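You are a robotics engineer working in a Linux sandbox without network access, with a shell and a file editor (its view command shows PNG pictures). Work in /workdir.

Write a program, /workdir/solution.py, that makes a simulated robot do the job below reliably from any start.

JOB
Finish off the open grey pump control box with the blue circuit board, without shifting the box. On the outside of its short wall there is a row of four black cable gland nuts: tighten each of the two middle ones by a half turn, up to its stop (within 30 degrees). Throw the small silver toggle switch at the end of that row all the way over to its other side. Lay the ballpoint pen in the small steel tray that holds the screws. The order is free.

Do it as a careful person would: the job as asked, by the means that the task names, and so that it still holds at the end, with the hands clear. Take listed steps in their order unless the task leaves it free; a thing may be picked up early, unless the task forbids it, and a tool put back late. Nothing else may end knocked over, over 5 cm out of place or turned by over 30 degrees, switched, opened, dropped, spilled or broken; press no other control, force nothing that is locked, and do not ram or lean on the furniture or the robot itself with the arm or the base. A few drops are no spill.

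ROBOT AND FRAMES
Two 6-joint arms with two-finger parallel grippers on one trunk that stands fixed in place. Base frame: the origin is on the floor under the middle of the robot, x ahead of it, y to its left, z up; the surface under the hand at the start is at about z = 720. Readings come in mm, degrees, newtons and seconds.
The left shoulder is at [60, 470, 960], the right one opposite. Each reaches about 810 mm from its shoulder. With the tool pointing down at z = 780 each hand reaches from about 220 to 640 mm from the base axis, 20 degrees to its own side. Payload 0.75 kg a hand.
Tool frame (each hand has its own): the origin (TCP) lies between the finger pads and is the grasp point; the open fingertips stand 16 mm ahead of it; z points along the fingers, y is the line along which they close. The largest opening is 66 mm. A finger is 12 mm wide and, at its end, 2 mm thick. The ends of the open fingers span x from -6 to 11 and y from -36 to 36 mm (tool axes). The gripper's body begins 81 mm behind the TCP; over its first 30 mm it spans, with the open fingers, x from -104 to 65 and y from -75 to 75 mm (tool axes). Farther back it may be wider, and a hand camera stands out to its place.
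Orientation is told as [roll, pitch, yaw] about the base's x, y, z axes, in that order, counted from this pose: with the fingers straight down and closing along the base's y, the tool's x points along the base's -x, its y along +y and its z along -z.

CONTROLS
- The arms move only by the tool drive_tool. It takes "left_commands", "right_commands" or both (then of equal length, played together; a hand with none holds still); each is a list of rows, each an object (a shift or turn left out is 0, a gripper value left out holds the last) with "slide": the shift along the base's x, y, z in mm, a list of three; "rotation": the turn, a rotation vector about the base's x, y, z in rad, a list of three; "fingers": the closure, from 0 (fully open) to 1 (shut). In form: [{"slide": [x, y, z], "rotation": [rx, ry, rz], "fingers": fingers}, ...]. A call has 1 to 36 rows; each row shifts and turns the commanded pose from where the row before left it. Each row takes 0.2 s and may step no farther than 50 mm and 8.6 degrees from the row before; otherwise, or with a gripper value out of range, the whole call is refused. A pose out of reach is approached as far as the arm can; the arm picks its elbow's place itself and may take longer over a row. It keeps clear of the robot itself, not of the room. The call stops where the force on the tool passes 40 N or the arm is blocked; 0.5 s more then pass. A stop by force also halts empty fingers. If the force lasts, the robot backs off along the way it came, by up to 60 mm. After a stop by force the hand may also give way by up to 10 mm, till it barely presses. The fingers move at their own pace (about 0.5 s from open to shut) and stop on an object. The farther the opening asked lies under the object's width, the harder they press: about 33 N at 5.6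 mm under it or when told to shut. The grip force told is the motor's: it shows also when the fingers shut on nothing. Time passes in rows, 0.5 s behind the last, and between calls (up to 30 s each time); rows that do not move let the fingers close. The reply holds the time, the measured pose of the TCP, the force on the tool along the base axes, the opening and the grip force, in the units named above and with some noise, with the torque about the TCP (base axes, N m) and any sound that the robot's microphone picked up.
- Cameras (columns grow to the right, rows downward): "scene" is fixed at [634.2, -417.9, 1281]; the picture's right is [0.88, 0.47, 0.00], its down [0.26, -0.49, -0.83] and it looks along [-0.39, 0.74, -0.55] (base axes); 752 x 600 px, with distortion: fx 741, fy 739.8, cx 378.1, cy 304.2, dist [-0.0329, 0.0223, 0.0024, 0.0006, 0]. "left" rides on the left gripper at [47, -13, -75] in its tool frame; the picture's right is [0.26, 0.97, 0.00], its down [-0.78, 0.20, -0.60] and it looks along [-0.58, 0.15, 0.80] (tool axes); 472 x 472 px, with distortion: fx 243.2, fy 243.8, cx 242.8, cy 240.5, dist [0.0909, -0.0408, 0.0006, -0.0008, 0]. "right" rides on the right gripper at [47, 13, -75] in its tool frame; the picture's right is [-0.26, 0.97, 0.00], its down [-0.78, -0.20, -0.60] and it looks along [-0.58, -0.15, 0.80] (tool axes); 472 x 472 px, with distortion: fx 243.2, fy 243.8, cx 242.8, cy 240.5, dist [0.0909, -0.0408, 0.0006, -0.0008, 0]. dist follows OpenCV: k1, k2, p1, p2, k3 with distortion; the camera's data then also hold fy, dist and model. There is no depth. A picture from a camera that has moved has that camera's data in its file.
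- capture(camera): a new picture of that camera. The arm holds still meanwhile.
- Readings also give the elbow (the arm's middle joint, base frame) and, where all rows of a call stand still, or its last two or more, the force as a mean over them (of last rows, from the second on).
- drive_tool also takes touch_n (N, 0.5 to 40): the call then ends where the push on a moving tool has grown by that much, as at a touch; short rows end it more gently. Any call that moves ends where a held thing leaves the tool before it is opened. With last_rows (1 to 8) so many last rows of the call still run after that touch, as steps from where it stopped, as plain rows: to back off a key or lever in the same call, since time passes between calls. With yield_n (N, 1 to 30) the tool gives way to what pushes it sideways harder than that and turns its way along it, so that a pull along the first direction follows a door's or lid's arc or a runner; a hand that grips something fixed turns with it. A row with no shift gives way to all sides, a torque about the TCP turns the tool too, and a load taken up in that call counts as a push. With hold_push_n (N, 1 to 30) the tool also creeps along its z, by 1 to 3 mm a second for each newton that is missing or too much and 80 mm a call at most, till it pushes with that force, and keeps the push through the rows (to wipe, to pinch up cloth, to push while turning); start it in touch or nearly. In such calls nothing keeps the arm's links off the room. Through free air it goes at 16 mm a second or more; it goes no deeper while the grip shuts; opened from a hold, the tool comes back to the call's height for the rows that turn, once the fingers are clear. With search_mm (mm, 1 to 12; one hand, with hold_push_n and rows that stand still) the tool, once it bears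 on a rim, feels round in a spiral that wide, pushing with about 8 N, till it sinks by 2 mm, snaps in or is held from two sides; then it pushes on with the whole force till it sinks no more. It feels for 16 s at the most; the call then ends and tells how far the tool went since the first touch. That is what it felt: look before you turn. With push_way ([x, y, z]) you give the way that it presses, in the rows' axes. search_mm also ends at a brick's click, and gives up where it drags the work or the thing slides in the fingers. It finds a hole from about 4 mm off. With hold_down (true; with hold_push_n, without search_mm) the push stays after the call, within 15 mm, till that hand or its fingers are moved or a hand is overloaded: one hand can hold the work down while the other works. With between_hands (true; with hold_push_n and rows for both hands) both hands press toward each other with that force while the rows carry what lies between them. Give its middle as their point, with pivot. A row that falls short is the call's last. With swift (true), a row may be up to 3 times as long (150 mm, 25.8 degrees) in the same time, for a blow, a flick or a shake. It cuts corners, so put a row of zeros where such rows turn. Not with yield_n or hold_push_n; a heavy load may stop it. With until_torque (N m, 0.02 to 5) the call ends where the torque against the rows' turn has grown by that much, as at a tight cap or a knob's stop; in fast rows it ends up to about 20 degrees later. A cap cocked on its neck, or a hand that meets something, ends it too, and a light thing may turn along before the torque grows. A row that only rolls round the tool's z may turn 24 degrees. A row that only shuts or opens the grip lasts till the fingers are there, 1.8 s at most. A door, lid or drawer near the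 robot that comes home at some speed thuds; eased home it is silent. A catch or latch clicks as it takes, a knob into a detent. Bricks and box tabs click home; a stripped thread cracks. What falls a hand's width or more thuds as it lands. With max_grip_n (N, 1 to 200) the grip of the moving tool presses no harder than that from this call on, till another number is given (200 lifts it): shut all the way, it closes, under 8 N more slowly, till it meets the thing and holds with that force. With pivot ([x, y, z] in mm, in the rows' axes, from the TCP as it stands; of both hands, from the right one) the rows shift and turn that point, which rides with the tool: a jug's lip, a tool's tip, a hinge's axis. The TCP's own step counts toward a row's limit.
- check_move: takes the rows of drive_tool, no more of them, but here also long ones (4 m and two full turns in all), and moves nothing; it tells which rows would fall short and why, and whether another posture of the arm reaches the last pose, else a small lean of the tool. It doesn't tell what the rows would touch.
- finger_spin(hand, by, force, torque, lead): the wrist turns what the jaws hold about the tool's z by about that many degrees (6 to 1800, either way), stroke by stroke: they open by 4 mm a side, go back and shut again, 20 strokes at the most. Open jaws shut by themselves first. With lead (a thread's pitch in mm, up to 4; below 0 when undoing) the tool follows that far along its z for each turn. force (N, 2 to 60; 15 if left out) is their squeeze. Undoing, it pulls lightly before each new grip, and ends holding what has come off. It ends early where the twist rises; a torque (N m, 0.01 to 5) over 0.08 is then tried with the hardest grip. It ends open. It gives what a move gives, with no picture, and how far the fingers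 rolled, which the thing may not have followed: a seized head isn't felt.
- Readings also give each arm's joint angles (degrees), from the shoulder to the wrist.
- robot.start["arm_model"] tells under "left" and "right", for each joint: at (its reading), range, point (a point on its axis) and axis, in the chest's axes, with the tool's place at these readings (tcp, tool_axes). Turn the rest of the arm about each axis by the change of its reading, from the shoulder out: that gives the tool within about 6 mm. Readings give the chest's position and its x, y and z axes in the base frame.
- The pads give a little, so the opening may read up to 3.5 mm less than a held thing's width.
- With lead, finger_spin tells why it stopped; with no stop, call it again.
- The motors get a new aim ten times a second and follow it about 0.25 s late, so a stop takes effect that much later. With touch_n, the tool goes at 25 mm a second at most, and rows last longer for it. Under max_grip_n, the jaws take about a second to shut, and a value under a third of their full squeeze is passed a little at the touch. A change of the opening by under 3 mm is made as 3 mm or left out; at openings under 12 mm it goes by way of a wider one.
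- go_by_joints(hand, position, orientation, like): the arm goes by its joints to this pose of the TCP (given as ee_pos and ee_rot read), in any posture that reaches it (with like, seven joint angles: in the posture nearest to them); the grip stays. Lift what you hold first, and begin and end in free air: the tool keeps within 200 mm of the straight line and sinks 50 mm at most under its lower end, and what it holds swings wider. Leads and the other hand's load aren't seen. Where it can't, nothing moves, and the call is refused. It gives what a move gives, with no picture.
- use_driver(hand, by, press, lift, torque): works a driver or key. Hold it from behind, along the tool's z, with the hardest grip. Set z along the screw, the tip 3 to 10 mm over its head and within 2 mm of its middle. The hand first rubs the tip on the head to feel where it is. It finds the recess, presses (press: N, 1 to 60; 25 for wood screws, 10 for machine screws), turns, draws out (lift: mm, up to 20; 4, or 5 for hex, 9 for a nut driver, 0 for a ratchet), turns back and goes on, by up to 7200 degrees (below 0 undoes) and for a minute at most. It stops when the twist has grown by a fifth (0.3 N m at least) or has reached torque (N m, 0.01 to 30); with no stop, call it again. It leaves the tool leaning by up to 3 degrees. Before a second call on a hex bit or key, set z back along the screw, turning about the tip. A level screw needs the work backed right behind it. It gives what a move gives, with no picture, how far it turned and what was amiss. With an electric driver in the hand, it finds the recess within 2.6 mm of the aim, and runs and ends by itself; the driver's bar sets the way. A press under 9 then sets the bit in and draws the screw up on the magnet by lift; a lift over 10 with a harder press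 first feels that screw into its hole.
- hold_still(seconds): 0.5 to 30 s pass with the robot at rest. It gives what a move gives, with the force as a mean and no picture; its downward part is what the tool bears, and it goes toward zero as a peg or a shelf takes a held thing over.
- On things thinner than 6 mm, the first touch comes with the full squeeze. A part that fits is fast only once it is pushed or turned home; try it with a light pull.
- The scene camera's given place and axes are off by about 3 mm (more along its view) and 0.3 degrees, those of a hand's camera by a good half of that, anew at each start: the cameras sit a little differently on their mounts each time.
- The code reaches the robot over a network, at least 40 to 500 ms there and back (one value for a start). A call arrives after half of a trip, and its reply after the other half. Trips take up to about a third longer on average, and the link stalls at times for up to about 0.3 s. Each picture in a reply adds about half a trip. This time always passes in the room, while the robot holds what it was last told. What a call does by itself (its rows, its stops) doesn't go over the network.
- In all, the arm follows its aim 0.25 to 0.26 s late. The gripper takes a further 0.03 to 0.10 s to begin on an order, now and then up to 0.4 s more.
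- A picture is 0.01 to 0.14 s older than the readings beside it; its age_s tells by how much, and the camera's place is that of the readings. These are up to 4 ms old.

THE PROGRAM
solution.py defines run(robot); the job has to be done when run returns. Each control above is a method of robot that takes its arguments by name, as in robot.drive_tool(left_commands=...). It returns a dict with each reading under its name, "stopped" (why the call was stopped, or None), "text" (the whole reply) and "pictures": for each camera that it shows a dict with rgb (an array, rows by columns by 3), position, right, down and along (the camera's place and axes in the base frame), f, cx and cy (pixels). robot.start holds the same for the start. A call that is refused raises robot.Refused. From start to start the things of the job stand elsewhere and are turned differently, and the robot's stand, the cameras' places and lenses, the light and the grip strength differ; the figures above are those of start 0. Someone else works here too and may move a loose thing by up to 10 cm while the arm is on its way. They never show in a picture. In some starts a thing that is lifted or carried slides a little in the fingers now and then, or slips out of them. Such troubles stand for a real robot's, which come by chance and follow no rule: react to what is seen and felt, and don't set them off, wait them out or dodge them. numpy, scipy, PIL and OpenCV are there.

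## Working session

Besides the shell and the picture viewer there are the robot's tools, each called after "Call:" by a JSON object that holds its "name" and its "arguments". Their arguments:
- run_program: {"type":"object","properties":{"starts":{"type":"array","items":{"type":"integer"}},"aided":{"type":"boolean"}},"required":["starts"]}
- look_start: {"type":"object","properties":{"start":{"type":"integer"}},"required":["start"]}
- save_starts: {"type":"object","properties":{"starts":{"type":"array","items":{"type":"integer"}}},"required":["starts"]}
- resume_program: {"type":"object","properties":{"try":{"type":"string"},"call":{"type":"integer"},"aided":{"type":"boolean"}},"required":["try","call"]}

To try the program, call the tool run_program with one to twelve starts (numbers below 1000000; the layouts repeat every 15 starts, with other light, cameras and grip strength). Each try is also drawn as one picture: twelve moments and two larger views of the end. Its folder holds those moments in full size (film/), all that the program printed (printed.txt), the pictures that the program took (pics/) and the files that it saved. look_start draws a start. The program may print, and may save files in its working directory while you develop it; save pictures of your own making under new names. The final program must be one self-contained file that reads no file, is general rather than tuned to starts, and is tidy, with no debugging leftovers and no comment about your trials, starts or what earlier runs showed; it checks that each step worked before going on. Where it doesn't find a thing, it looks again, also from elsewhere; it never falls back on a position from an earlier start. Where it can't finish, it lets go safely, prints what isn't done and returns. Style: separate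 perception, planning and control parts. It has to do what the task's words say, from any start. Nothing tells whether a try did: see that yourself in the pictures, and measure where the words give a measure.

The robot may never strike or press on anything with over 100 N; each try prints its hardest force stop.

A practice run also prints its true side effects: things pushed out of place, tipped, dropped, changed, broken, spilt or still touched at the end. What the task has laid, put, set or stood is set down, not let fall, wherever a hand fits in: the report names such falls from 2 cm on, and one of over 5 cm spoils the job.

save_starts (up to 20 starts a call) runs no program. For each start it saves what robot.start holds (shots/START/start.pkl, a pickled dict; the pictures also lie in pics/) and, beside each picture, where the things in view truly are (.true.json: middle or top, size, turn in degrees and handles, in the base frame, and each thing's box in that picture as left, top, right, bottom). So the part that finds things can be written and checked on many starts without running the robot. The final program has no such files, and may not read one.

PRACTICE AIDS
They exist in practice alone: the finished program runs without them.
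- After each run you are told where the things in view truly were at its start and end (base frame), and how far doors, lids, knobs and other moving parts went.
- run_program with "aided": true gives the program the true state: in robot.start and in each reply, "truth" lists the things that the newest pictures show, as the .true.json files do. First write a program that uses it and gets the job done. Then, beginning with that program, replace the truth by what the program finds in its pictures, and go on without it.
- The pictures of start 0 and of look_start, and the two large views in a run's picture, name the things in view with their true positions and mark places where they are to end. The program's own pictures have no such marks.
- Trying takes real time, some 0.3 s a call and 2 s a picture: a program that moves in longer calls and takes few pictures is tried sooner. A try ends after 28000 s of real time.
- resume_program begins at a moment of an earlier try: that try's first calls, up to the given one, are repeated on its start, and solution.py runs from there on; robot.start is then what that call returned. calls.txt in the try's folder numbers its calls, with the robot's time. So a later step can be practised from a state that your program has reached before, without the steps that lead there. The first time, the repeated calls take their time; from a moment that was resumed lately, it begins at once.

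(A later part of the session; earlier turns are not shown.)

Call:
{"name": "run_program", "arguments": {"starts": [1500,1501,1502,1503,1504,1505,1506,1507]}}

```text
start 1500: the program ran to its end; ended at 430 s after 186 calls; force stops 0; side effects: none; picture: runs/035_start1500/film.png
truly, at the start (base frame, mm): ballpoint pen middle [414.0, 47.0, 724.0], turned 154.0 degrees; screw tray middle [382.0, 266.0, 728.0], turned 27.0 degrees; pump gland nut middle [592.0, 58.0, 767.0], turned to 0.0 degrees (shut 0.0, open 180.0); solar gland nut middle [602.0, 92.0, 767.0], turned to 0.0 degrees (shut 0.0, open 180.0); mode switch middle [606.0, 135.0, 784.0], turned to -25.0 degrees (shut -25.0, open 25.0); knurled cover screw middle [391.0, 256.0, 728.0], turned 76.0 degrees; knurled cover screw middle [380.0, 277.0, 728.0], turned 76.0 degrees; knurled cover screw middle [401.0, 236.0, 728.0], turned 76.0 degrees; knurled cover screw middle [370.0, 297.0, 728.0], turned 76.0 degrees; black array lead middle [517.0, 332.0, 723.0]; W fork lug middle [548.0, 405.0, 724.0], turned -33.0 degrees; V fork lug middle [580.0, 405.0, 724.0], turned -27.0 degrees; battery gland nut middle [609.0, 116.0, 767.0], turned to 0.0 degrees (shut 0.0, open 180.0); U fork lug middle [612.0, 405.0, 724.0], turned -22.0 degrees; sensor gland nut middle [589.0, 26.0, 767.0], turned to 0.0 degrees (shut 0.0, open 180.0); minus array plug middle [551.0, -30.0, 729.0], turned 171.0 degrees
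truly, at the end (base frame, mm): ballpoint pen middle [381.0, 244.0, 736.0], turned -49.0 degrees; screw tray middle [382.0, 266.0, 728.0], turned 27.0 degrees; pump gland nut middle [592.0, 58.0, 767.0], turned to 180.0 degrees (shut 0.0, open 180.0); solar gland nut middle [602.0, 93.0, 767.0], turned to 180.0 degrees (shut 0.0, open 180.0); mode switch middle [606.0, 135.0, 772.0], turned to 25.0 degrees (shut -25.0, open 25.0); knurled cover screw middle [370.0, 297.0, 728.0], turned 76.0 degrees; knurled cover screw middle [380.0, 277.0, 728.0], turned 76.0 degrees; knurled cover screw middle [391.0, 256.0, 728.0], turned 76.0 degrees; knurled cover screw middle [401.0, 236.0, 728.0], turned 76.0 degrees; black array lead middle [517.0, 332.0, 723.0]; W fork lug middle [548.0, 405.0, 724.0], turned -33.0 degrees; plus array plug middle [519.0, -271.0, 729.0], turned 0.0 degrees; red array lead middle [540.0, -543.0, 723.0]; V fork lug middle [580.0, 405.0, 724.0], turned -27.0 degrees; P+ fork lug middle [575.0, -405.0, 724.0], turned 114.0 degrees
truly, parts that move: pump gland nut turns from 0 (shut) to 180 (open) degrees: 0 at the start, 0 to 180 on the way, 180 at the end; solar gland nut turns from 0 (shut) to 180 (open) degrees: 0 at the start, 0 to 180 on the way, 180 at the end; mode switch turns from -25 (shut) to 25 (open) degrees: -25 at the start, -25 to 25 on the way, 25 at the end; battery gland nut turns from 0 (shut) to 180 (open) degrees: 0 at the start, 0 to 0 on the way, 0 at the end; sensor gland nut turns from 0 (shut) to 180 (open) degrees: 0 at the start, 0 to 0 on the way, 0 at the end; B+ terminal screw turns from 0 (shut) to 360 (open) degrees: 0 at the start, 0 to 0 on the way, 0 at the end; W terminal screw turns from 0 (shut) to 360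 (open) degrees: 0 at the start, 0 to 0 on the way, 0 at the end; V terminal screw turns from 0 (shut) to 360 (open) degrees: 0 at the start, 0 to 0 on the way, 0 at the end

start 1501: the program ran to its end; ended at 478 s after 210 calls; force stops 0; side effects: none; picture: runs/035_start1501/film.png
truly, at the start (base frame, mm): ballpoint pen middle [379.0, -136.0, 724.0], turned 147.0 degrees; screw tray middle [338.0, 103.0, 728.0], turned 121.0 degrees; pump gland nut middle [542.0, 8.0, 767.0], turned to 0.0 degrees (shut 0.0, open 180.0); solar gland nut middle [552.0, 42.0, 767.0], turned to 0.0 degrees (shut 0.0, open 180.0); mode switch middle [556.0, 85.0, 784.0], turned to -25.0 degrees (shut -25.0, open 25.0); knurled cover screw middle [308.0, 89.0, 728.0], turned 169.0 degrees; knurled cover screw middle [327.0, 101.0, 728.0], turned 169.0 degrees; knurled cover screw middle [347.0, 113.0, 728.0], turned 169.0 degrees; knurled cover screw middle [367.0, 124.0, 728.0], turned 169.0 degrees; minus array plug middle [501.0, -80.0, 729.0], turned 171.0 degrees; sensor gland nut middle [539.0, -24.0, 767.0], turned to 0.0 degrees (shut 0.0, open 180.0); black array lead middle [467.0, 282.0, 723.0]; battery gland nut middle [559.0, 66.0, 767.0], turned to 0.0 degrees (shut 0.0, open 180.0); W fork lug middle [498.0, 355.0, 724.0], turned -33.0 degrees; TANK terminal screw middle [608.0, -41.0, 766.0], turned to 0.0 degrees (shut 0.0, open 360.0); COM2 terminal screw middle [610.0, -32.0, 766.0], turned to 0.0 degrees (shut 0.0, open 360.0)
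truly, at the end (base frame, mm): ballpoint pen middle [362.0, 105.0, 736.0], turned 45.0 degrees; screw tray middle [338.0, 103.0, 728.0], turned 121.0 degrees; pump gland nut middle [543.0, 7.0, 767.0], turned to 180.0 degrees (shut 0.0, open 180.0); solar gland nut middle [552.0, 42.0, 767.0], turned to 180.0 degrees (shut 0.0, open 180.0); mode switch middle [556.0, 85.0, 772.0], turned to 25.0 degrees (shut -25.0, open 25.0); plus array plug middle [469.0, -321.0, 729.0], turned 0.0 degrees; W fork lug middle [498.0, 355.0, 724.0], turned -33.0 degrees; black array lead middle [467.0, 282.0, 723.0]; P+ fork lug middle [525.0, -455.0, 724.0], turned 114.0 degrees; V fork lug middle [530.0, 355.0, 724.0], turned -27.0 degrees; red array lead middle [490.0, -593.0, 723.0]; U fork lug middle [562.0, 355.0, 724.0], turned -22.0 degrees; knurled cover screw middle [367.0, 124.0, 728.0], turned 169.0 degrees; knurled cover screw middle [347.0, 113.0, 728.0], turned 169.0 degrees
truly, parts that move: pump gland nut turns from 0 (shut) to 180 (open) degrees: 0 at the start, 0 to 180 on the way, 180 at the end; solar gland nut turns from 0 (shut) to 180 (open) degrees: 0 at the start, 0 to 180 on the way, 180 at the end; mode switch turns from -25 (shut) to 25 (open) degrees: -25 at the start, -25 to 25 on the way, 25 at the end; sensor gland nut turns from 0 (shut) to 180 (open) degrees: 0 at the start, 0 to 0 on the way, 0 at the end; battery gland nut turns from 0 (shut) to 180 (open) degrees: 0 at the start, 0 to 0 on the way, 0 at the end; TANK terminal screw turns from 0 (shut) to 360 (open) degrees: 0 at the start, 0 to 0 on the way, 0 at the end; COM2 terminal screw turns from 0 (shut) to 360 (open) degrees: 0 at the start, 0 to 0 on the way, 0 at the end; W terminal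 screw turns from 0 (shut) to 360 (open) degrees: 0 at the start, 0 to 0 on the way, 0 at the end

start 1502: the program ran to its end; ended at 453 s after 176 calls; force stops 0; side effects: none; picture: runs/035_start1502/film.png
truly, at the start (base frame, mm): ballpoint pen middle [327.0, 12.0, 724.0], turned -173.0 degrees; screw tray middle [354.0, 229.0, 728.0], turned -28.0 degrees; pump gland nut middle [542.0, 57.0, 767.0], turned to 0.0 degrees (shut 0.0, open 180.0); solar gland nut middle [552.0, 92.0, 767.0], turned to 0.0 degrees (shut 0.0, open 180.0); mode switch middle [556.0, 135.0, 784.0], turned to -25.0 degrees (shut -25.0, open 25.0); black array lead middle [467.0, 332.0, 723.0]; knurled cover screw middle [373.0, 257.0, 728.0], turned 21.0 degrees; W fork lug middle [498.0, 405.0, 724.0], turned -33.0 degrees; V fork lug middle [530.0, 405.0, 724.0], turned -27.0 degrees; knurled cover screw middle [362.0, 236.0, 728.0], turned 21.0 degrees; U fork lug middle [562.0, 405.0, 724.0], turned -22.0 degrees; knurled cover screw middle [351.0, 216.0, 728.0], turned 21.0 degrees; knurled cover screw middle [341.0, 196.0, 728.0], turned 21.0 degrees; battery gland nut middle [559.0, 116.0, 767.0], turned to 0.0 degrees (shut 0.0, open 180.0); sensor gland nut middle [539.0, 26.0, 767.0], turned to 0.0 degrees (shut 0.0, open 180.0); minus array plug middle [501.0, -30.0, 729.0], turned 171.0 degrees
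truly, at the end (base frame, mm): ballpoint pen middle [334.0, 218.0, 736.0], turned -105.0 degrees; screw tray middle [354.0, 229.0, 728.0], turned -28.0 degrees; pump gland nut middle [542.0, 58.0, 767.0], turned to 180.0 degrees (shut 0.0, open 180.0); solar gland nut middle [552.0, 93.0, 767.0], turned to 180.0 degrees (shut 0.0, open 180.0); mode switch middle [556.0, 136.0, 772.0], turned to 25.0 degrees (shut -25.0, open 25.0); knurled cover screw middle [373.0, 257.0, 728.0], turned 21.0 degrees; black array lead middle [467.0, 332.0, 723.0]; knurled cover screw middle [362.0, 236.0, 728.0], turned 21.0 degrees; W fork lug middle [498.0, 405.0, 724.0], turned -33.0 degrees; knurled cover screw middle [351.0, 216.0, 728.0], turned 21.0 degrees; plus array plug middle [468.0, -271.0, 729.0], turned 0.0 degrees; V fork lug middle [530.0, 405.0, 724.0], turned -27.0 degrees; knurled cover screw middle [341.0, 196.0, 728.0], turned 21.0 degrees; red array lead middle [490.0, -543.0, 723.0]; P+ fork lug middle [525.0, -405.0, 724.0], turned 114.0 degrees; U fork lug middle [562.0, 405.0, 724.0], turned -22.0 degrees
truly, parts that move: pump gland nut turns from 0 (shut) to 180 (open) degrees: 0 at the start, 0 to 180 on the way, 180 at the end; solar gland nut turns from 0 (shut) to 180 (open) degrees: 0 at the start, 0 to 180 on the way, 180 at the end; mode switch turns from -25 (shut) to 25 (open) degrees: -25 at the start, -25 to 25 on the way, 25 at the end; battery gland nut turns from 0 (shut) to 180 (open) degrees: 0 at the start, 0 to 0 on the way, 0 at the end; sensor gland nut turns from 0 (shut) to 180 (open) degrees: 0 at the start, 0 to 0 on the way, 0 at the end; B+ terminal screw turns from 0 (shut) to 360 (open) degrees: 0 at the start, 0 to 0 on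 the way, 0 at the end; B- terminal screw turns from 0 (shut) to 360 (open) degrees: 0 at the start, 0 to 0 on the way, 0 at the end; W terminal screw turns from 0 (shut) to 360 (open) degrees: 0 at the start, 0 to 0 on the way, 0 at the end

start 1503: the program ran to its end; ended at 467 s after 184 calls; force stops 0; side effects: none; picture: runs/035_start1503/film.png
truly, at the start (base frame, mm): ballpoint pen middle [269.0, -158.0, 724.0], turned -24.0 degrees; screw tray middle [264.0, 174.0, 728.0], turned -150.0 degrees; pump gland nut middle [542.0, 57.0, 767.0], turned to 0.0 degrees (shut 0.0, open 180.0); solar gland nut middle [552.0, 92.0, 767.0], turned to 0.0 degrees (shut 0.0, open 180.0); mode switch middle [556.0, 135.0, 784.0], turned to -25.0 degrees (shut -25.0, open 25.0); knurled cover screw middle [243.0, 203.0, 728.0], turned -102.0 degrees; knurled cover screw middle [255.0, 183.0, 728.0], turned -102.0 degrees; knurled cover screw middle [266.0, 163.0, 728.0], turned -102.0 degrees; knurled cover screw middle [277.0, 143.0, 728.0], turned -102.0 degrees; black array lead middle [467.0, 332.0, 723.0]; battery gland nut middle [559.0, 116.0, 767.0], turned to 0.0 degrees (shut 0.0, open 180.0); W fork lug middle [498.0, 405.0, 724.0], turned -33.0 degrees; minus array plug middle [501.0, -30.0, 729.0], turned 171.0 degrees; sensor gland nut middle [539.0, 26.0, 767.0], turned to 0.0 degrees (shut 0.0, open 180.0); V fork lug middle [530.0, 405.0, 724.0], turned -27.0 degrees; plus array plug middle [468.0, -271.0, 729.0], turned 0.0 degrees
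truly, at the end (base frame, mm): ballpoint pen middle [287.0, 172.0, 739.0], turned -72.0 degrees; screw tray middle [264.0, 174.0, 728.0], turned -150.0 degrees; pump gland nut middle [544.0, 58.0, 767.0], turned to 180.0 degrees (shut 0.0, open 180.0); solar gland nut middle [554.0, 92.0, 767.0], turned to 180.0 degrees (shut 0.0, open 180.0); mode switch middle [558.0, 135.0, 772.0], turned to 25.0 degrees (shut -25.0, open 25.0); black array lead middle [467.0, 332.0, 723.0]; W fork lug middle [498.0, 405.0, 724.0], turned -33.0 degrees; plus array plug middle [468.0, -271.0, 729.0], turned 0.0 degrees; V fork lug middle [530.0, 405.0, 724.0], turned -27.0 degrees; red array lead middle [490.0, -543.0, 723.0]; knurled cover screw middle [243.0, 203.0, 728.0], turned -102.0 degrees; P+ fork lug middle [525.0, -405.0, 724.0], turned 114.0 degrees; knurled cover screw middle [255.0, 183.0, 728.0], turned -102.0 degrees; knurled cover screw middle [266.0, 164.0, 728.0], turned -102.0 degrees; knurled cover screw middle [278.0, 144.0, 728.0], turned -102.0 degrees; terminal screwdriver middle [597.0, -437.0, 732.0], turned 2.0 degrees
truly, parts that move: pump gland nut turns from 0 (shut) to 180 (open) degrees: 0 at the start, 0 to 180 on the way, 180 at the end; solar gland nut turns from 0 (shut) to 180 (open) degrees: 0 at the start, 0 to 180 on the way, 180 at the end; mode switch turns from -25 (shut) to 25 (open) degrees: -25 at the start, -25 to 25 on the way, 25 at the end; battery gland nut turns from 0 (shut) to 180 (open) degrees: 0 at the start, 0 to 0 on the way, 0 at the end; sensor gland nut turns from 0 (shut) to 180 (open) degrees: 0 at the start, 0 to 0 on the way, 0 at the end; W terminal screw turns from 0 (shut) to 360 (open) degrees: 0 at the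 start, 0 to 0 on the way, 0 at the end; V terminal screw turns from 0 (shut) to 360 (open) degrees: 0 at the start, 0 to 0 on the way, 0 at the end; WELL terminal screw turns from 0 (shut) to 360 (open) degrees: 0 at the start, 0 to 0 on the way, 0 at the end

start 1504: the program ran to its end; ended at 410 s after 171 calls; force stops 0; side effects: none; picture: runs/035_start1504/film.png
truly, at the start (base frame, mm): ballpoint pen middle [564.0, -188.0, 724.0], turned 41.0 degrees; screw tray middle [319.0, 46.0, 728.0], turned -167.0 degrees; pump gland nut middle [590.0, 176.0, 767.0], turned to 0.0 degrees (shut 0.0, open 180.0); solar gland nut middle [572.0, 208.0, 767.0], turned to 0.0 degrees (shut 0.0, open 180.0); mode switch middle [545.0, 241.0, 784.0], turned to -25.0 degrees (shut -25.0, open 25.0); black array lead middle [342.0, 318.0, 723.0]; W fork lug middle [313.0, 391.0, 724.0], turned 12.0 degrees; V fork lug middle [336.0, 414.0, 724.0], turned 18.0 degrees; U fork lug middle [359.0, 436.0, 724.0], turned 23.0 degrees; battery gland nut middle [561.0, 230.0, 767.0], turned to 0.0 degrees (shut 0.0, open 180.0); sensor gland nut middle [610.0, 152.0, 767.0], turned to 0.0 degrees (shut 0.0, open 180.0); knurled cover screw middle [308.0, 80.0, 728.0], turned -119.0 degrees; brown pump wire middle [341.0, 571.0, 723.0]; blue pump wire middle [324.0, 574.0, 723.0]; knurled cover screw middle [313.0, 58.0, 728.0], turned -119.0 degrees; yellow pump wire middle [306.0, 576.0, 723.0]
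truly, at the end (base frame, mm): ballpoint pen middle [328.0, 72.0, 736.0], turned 118.0 degrees; screw tray middle [319.0, 46.0, 728.0], turned -167.0 degrees; pump gland nut middle [590.0, 177.0, 767.0], turned to 180.0 degrees (shut 0.0, open 180.0); solar gland nut middle [572.0, 208.0, 767.0], turned to 180.0 degrees (shut 0.0, open 180.0); mode switch middle [545.0, 241.0, 772.0], turned to 25.0 degrees (shut -25.0, open 25.0); V fork lug middle [336.0, 414.0, 724.0], turned 18.0 degrees; W fork lug middle [313.0, 391.0, 724.0], turned 12.0 degrees; U fork lug middle [359.0, 436.0, 724.0], turned 23.0 degrees; black array lead middle [342.0, 318.0, 723.0]; blue pump wire middle [324.0, 574.0, 723.0]; brown pump wire middle [341.0, 571.0, 723.0]; yellow pump wire middle [306.0, 576.0, 723.0]; battery gland nut middle [561.0, 230.0, 767.0], turned to 0.0 degrees (shut 0.0, open 180.0)
truly, parts that move: pump gland nut turns from 0 (shut) to 180 (open) degrees: 0 at the start, 0 to 180 on the way, 180 at the end; solar gland nut turns from 0 (shut) to 180 (open) degrees: 0 at the start, 0 to 180 on the way, 180 at the end; mode switch turns from -25 (shut) to 25 (open) degrees: -25 at the start, -25 to 25 on the way, 25 at the end; battery gland nut turns from 0 (shut) to 180 (open) degrees: 0 at the start, 0 to 0 on the way, 0 at the end; sensor gland nut turns from 0 (shut) to 180 (open) degrees: 0 at the start, 0 to 0 on the way, 0 at the end; speed knob turns from 0 (shut) to 270 (open) degrees: 0 at the start, 0 to 0 on the way, 0 at the end; timer knob turns from 0 (shut) to 270 (open) degrees: 0 at the start, 0 to 0 on the way, 0 at the end; WELL terminal screw turns from 0 (shut) to 360 (open) degrees: 0 at the start, 0 to 0 on the way, 0 at the end

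start 1505: the program ran to its end; ended at 479 s after 196 calls; force stops 0; side effects: none; picture: runs/035_start1505/film.png
truly, at the start (base frame, mm): ballpoint pen middle [378.0, -176.0, 724.0], turned 139.0 degrees; screw tray middle [382.0, -39.0, 728.0], turned -20.0 degrees; pump gland nut middle [592.0, 8.0, 767.0], turned to 0.0 degrees (shut 0.0, open 180.0); solar gland nut middle [602.0, 42.0, 767.0], turned to 0.0 degrees (shut 0.0, open 180.0); mode switch middle [606.0, 85.0, 784.0], turned to -25.0 degrees (shut -25.0, open 25.0); knurled cover screw middle [373.0, -74.0, 728.0], turned 28.0 degrees; knurled cover screw middle [381.0, -52.0, 728.0], turned 28.0 degrees; knurled cover screw middle [389.0, -31.0, 728.0], turned 28.0 degrees; knurled cover screw middle [397.0, -9.0, 728.0], turned 28.0 degrees; black array lead middle [517.0, 282.0, 723.0]; battery gland nut middle [609.0, 66.0, 767.0], turned to 0.0 degrees (shut 0.0, open 180.0); sensor gland nut middle [589.0, -24.0, 767.0], turned to 0.0 degrees (shut 0.0, open 180.0); W fork lug middle [548.0, 355.0, 724.0], turned -33.0 degrees; minus array plug middle [551.0, -80.0, 729.0], turned 171.0 degrees; V fork lug middle [580.0, 355.0, 724.0], turned -27.0 degrees; B+ terminal screw middle [681.0, 64.0, 766.0], turned to 0.0 degrees (shut 0.0, open 360.0)
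truly, at the end (base frame, mm): ballpoint pen middle [366.0, -52.0, 735.0], turned -95.0 degrees; screw tray middle [382.0, -39.0, 728.0], turned -20.0 degrees; pump gland nut middle [593.0, 10.0, 767.0], turned to 180.0 degrees (shut 0.0, open 180.0); solar gland nut middle [603.0, 45.0, 767.0], turned to 180.0 degrees (shut 0.0, open 180.0); mode switch middle [608.0, 88.0, 772.0], turned to 25.0 degrees (shut -25.0, open 25.0); plus array plug middle [519.0, -321.0, 729.0], turned 0.0 degrees; W fork lug middle [548.0, 355.0, 724.0], turned -33.0 degrees; black array lead middle [517.0, 282.0, 723.0]; P+ fork lug middle [575.0, -455.0, 724.0], turned 114.0 degrees; V fork lug middle [580.0, 355.0, 724.0], turned -27.0 degrees; red array lead middle [540.0, -593.0, 723.0]
truly, parts that move: pump gland nut turns from 0 (shut) to 180 (open) degrees: 0 at the start, 0 to 180 on the way, 180 at the end; solar gland nut turns from 0 (shut) to 180 (open) degrees: 0 at the start, 0 to 180 on the way, 180 at the end; mode switch turns from -25 (shut) to 25 (open) degrees: -25 at the start, -25 to 25 on the way, 25 at the end; battery gland nut turns from 0 (shut) to 180 (open) degrees: 0 at the start, 0 to 0 on the way, 0 at the end; sensor gland nut turns from 0 (shut) to 180 (open) degrees: 0 at the start, 0 to 0 on the way, 0 at the end; B+ terminal screw turns from 0 (shut) to 360 (open) degrees: 0 at the start, 0 to 0 on the way, 0 at the end; B- terminal screw turns from 0 (shut) to 360 (open) degrees: 0 at the start, 0 to 0 on the way, 0 at the end; W terminal screw turns from 0 (shut) to 360 (open) degrees: 0 at the start, 0 to 0 on the way, 0 at the end

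start 1506: the program ran to its end; ended at 385 s after 178 calls; force stops 0; side effects: none; picture: runs/035_start1506/film.png
truly, at the start (base frame, mm): ballpoint pen middle [223.0, -68.0, 724.0], turned 53.0 degrees; screw tray middle [345.0, 100.0, 728.0], turned -178.0 degrees; pump gland nut middle [530.0, -166.0, 767.0], turned to 0.0 degrees (shut 0.0, open 180.0); solar gland nut middle [561.0, -148.0, 767.0], turned to 0.0 degrees (shut 0.0, open 180.0); mode switch middle [595.0, -121.0, 784.0], turned to -25.0 degrees (shut -25.0, open 25.0); minus array plug middle [440.0, -199.0, 729.0], turned 126.0 degrees; sensor gland nut middle [506.0, -186.0, 767.0], turned to 0.0 degrees (shut 0.0, open 180.0); speed knob middle [552.0, -285.0, 773.0], turned to 0.0 degrees (shut 0.0, open 270.0); plus array plug middle [246.0, -346.0, 729.0], turned -45.0 degrees; timer knob middle [570.0, -312.0, 773.0], turned to 0.0 degrees (shut 0.0, open 270.0); U terminal screw middle [595.0, -212.0, 766.0], turned to 0.0 degrees (shut 0.0, open 360.0); battery gland nut middle [583.0, -137.0, 767.0], turned to 0.0 degrees (shut 0.0, open 180.0); P- terminal screw middle [609.0, -205.0, 766.0], turned to 0.0 degrees (shut 0.0, open 360.0); P+ terminal screw middle [617.0, -199.0, 766.0], turned to 0.0 degrees (shut 0.0, open 360.0); knurled cover screw middle [343.0, 67.0, 728.0], turned -130.0 degrees; knurled cover screw middle [342.0, 90.0, 728.0], turned -130.0 degrees
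truly, at the end (base frame, mm): ballpoint pen middle [359.0, 121.0, 736.0], turned 105.0 degrees; screw tray middle [345.0, 100.0, 728.0], turned -178.0 degrees; pump gland nut middle [531.0, -165.0, 767.0], turned to 180.0 degrees (shut 0.0, open 180.0); solar gland nut middle [562.0, -148.0, 767.0], turned to 180.0 degrees (shut 0.0, open 180.0); mode switch middle [595.0, -121.0, 772.0], turned to 25.0 degrees (shut -25.0, open 25.0); plus array plug middle [246.0, -346.0, 729.0], turned -45.0 degrees; fuse carrier middle [334.0, -653.0, 799.0], turned -135.0 degrees; P+ fork lug middle [191.0, -481.0, 724.0], turned 69.0 degrees; terminal screwdriver middle [219.0, -554.0, 732.0], turned -43.0 degrees; isolator switch middle [238.0, -702.0, 794.0], turned to 0.0 degrees (shut 0.0, open 90.0); control box cover middle [504.0, -464.0, 731.0], turned -146.0 degrees; speed knob middle [552.0, -285.0, 773.0], turned to 0.0 degrees (shut 0.0, open 270.0); timer knob middle [570.0, -312.0, 773.0], turned to 0.0 degrees (shut 0.0, open 270.0); minus array plug middle [440.0, -199.0, 729.0], turned 126.0 degrees; red array lead middle [68.0, -553.0, 723.0]; sensor gland nut middle [506.0, -185.0, 767.0], turned to 0.0 degrees (shut 0.0, open 180.0)
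truly, parts that move: pump gland nut turns from 0 (shut) to 180 (open) degrees: 0 at the start, 0 to 180 on the way, 180 at the end; solar gland nut turns from 0 (shut) to 180 (open) degrees: 0 at the start, 0 to 180 on the way, 180 at the end; mode switch turns from -25 (shut) to 25 (open) degrees: -25 at the start, -25 to 25 on the way, 25 at the end; sensor gland nut turns from 0 (shut) to 180 (open) degrees: 0 at the start, 0 to 0 on the way, 0 at the end; speed knob turns from 0 (shut) to 270 (open) degrees: 0 at the start, 0 to 0 on the way, 0 at the end; timer knob turns from 0 (shut) to 270 (open) degrees: 0 at the start, 0 to 0 on the way, 0 at the end; U terminal screw turns from 0 (shut) to 360 (open) degrees: 0 at the start, 0 to 0 on the way, -0 at the end; battery gland nut turns from 0 (shut) to 180 (open) degrees: 0 at the start, 0 to 0 on the way, 0 at the end

start 1507: the program ran to its end; ended at 428 s after 182 calls; force stops 0; side effects: none; picture: runs/035_start1507/film.png
truly, at the start (base frame, mm): ballpoint pen middle [250.0, -7.0, 724.0], turned -112.0 degrees; screw tray middle [281.0, 183.0, 728.0], turned 31.0 degrees; pump gland nut middle [542.0, 8.0, 767.0], turned to 0.0 degrees (shut 0.0, open 180.0); solar gland nut middle [552.0, 42.0, 767.0], turned to 0.0 degrees (shut 0.0, open 180.0); mode switch middle [556.0, 85.0, 784.0], turned to -25.0 degrees (shut -25.0, open 25.0); black array lead middle [467.0, 282.0, 723.0]; W fork lug middle [498.0, 355.0, 724.0], turned -33.0 degrees; V fork lug middle [530.0, 355.0, 724.0], turned -27.0 degrees; U fork lug middle [562.0, 355.0, 724.0], turned -22.0 degrees; knurled cover screw middle [279.0, 194.0, 728.0], turned 80.0 degrees; knurled cover screw middle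 [291.0, 174.0, 728.0], turned 80.0 degrees; knurled cover screw middle [267.0, 213.0, 728.0], turned 80.0 degrees; knurled cover screw middle [303.0, 154.0, 728.0], turned 80.0 degrees; sensor gland nut middle [539.0, -24.0, 767.0], turned to 0.0 degrees (shut 0.0, open 180.0); minus array plug middle [501.0, -80.0, 729.0], turned 171.0 degrees; battery gland nut middle [559.0, 66.0, 767.0], turned to 0.0 degrees (shut 0.0, open 180.0)
truly, at the end (base frame, mm): ballpoint pen middle [260.0, 192.0, 736.0], turned 107.0 degrees; screw tray middle [281.0, 183.0, 728.0], turned 31.0 degrees; pump gland nut middle [542.0, 8.0, 767.0], turned to 180.0 degrees (shut 0.0, open 180.0); solar gland nut middle [552.0, 43.0, 767.0], turned to 180.0 degrees (shut 0.0, open 180.0); mode switch middle [556.0, 86.0, 772.0], turned to 25.0 degrees (shut -25.0, open 25.0); plus array plug middle [469.0, -321.0, 729.0], turned 0.0 degrees; knurled cover screw middle [267.0, 213.0, 728.0], turned 80.0 degrees; W fork lug middle [498.0, 355.0, 724.0], turned -33.0 degrees; knurled cover screw middle [279.0, 194.0, 728.0], turned 80.0 degrees; black array lead middle [467.0, 282.0, 723.0]; P+ fork lug middle [525.0, -455.0, 724.0], turned 114.0 degrees; V fork lug middle [530.0, 355.0, 724.0], turned -27.0 degrees; knurled cover screw middle [291.0, 174.0, 728.0], turned 80.0 degrees; red array lead middle [490.0, -593.0, 723.0]; knurled cover screw middle [303.0, 154.0, 728.0], turned 80.0 degrees; U fork lug middle [562.0, 355.0, 724.0], turned -22.0 degrees
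truly, parts that move: pump gland nut turns from 0 (shut) to 180 (open) degrees: 0 at the start, 0 to 180 on the way, 180 at the end; solar gland nut turns from 0 (shut) to 180 (open) degrees: 0 at the start, 0 to 180 on the way, 180 at the end; mode switch turns from -25 (shut) to 25 (open) degrees: -25 at the start, -25 to 25 on the way, 25 at the end; sensor gland nut turns from 0 (shut) to 180 (open) degrees: 0 at the start, 0 to 0 on the way, 0 at the end; battery gland nut turns from 0 (shut) to 180 (open) degrees: 0 at the start, 0 to 0 on the way, 0 at the end; B+ terminal screw turns from 0 (shut) to 360 (open) degrees: 0 at the start, 0 to 0 on the way, 0 at the end; B- terminal screw turns from 0 (shut) to 360 (open) degrees: 0 at the start, 0 to 0 on the way, 0 at the end; W terminal screw turns from 0 (shut) to 360 (open) degrees: 0 at the start, 0 to 0 on the way, 0 at the end
```

```bash
cd /workdir && md5sum solution.py && wc -l solution.py && ls runs | tail -12
```

```text
acd704eeda0f93ac53f325b92ba8236f  solution.py
1854 solution.py
034_start45
034_start46
034_start48
034_start50
035_start1500
035_start1501
035_start1502
035_start1503
035_start1504
035_start1505
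035_start1506
035_start1507
```

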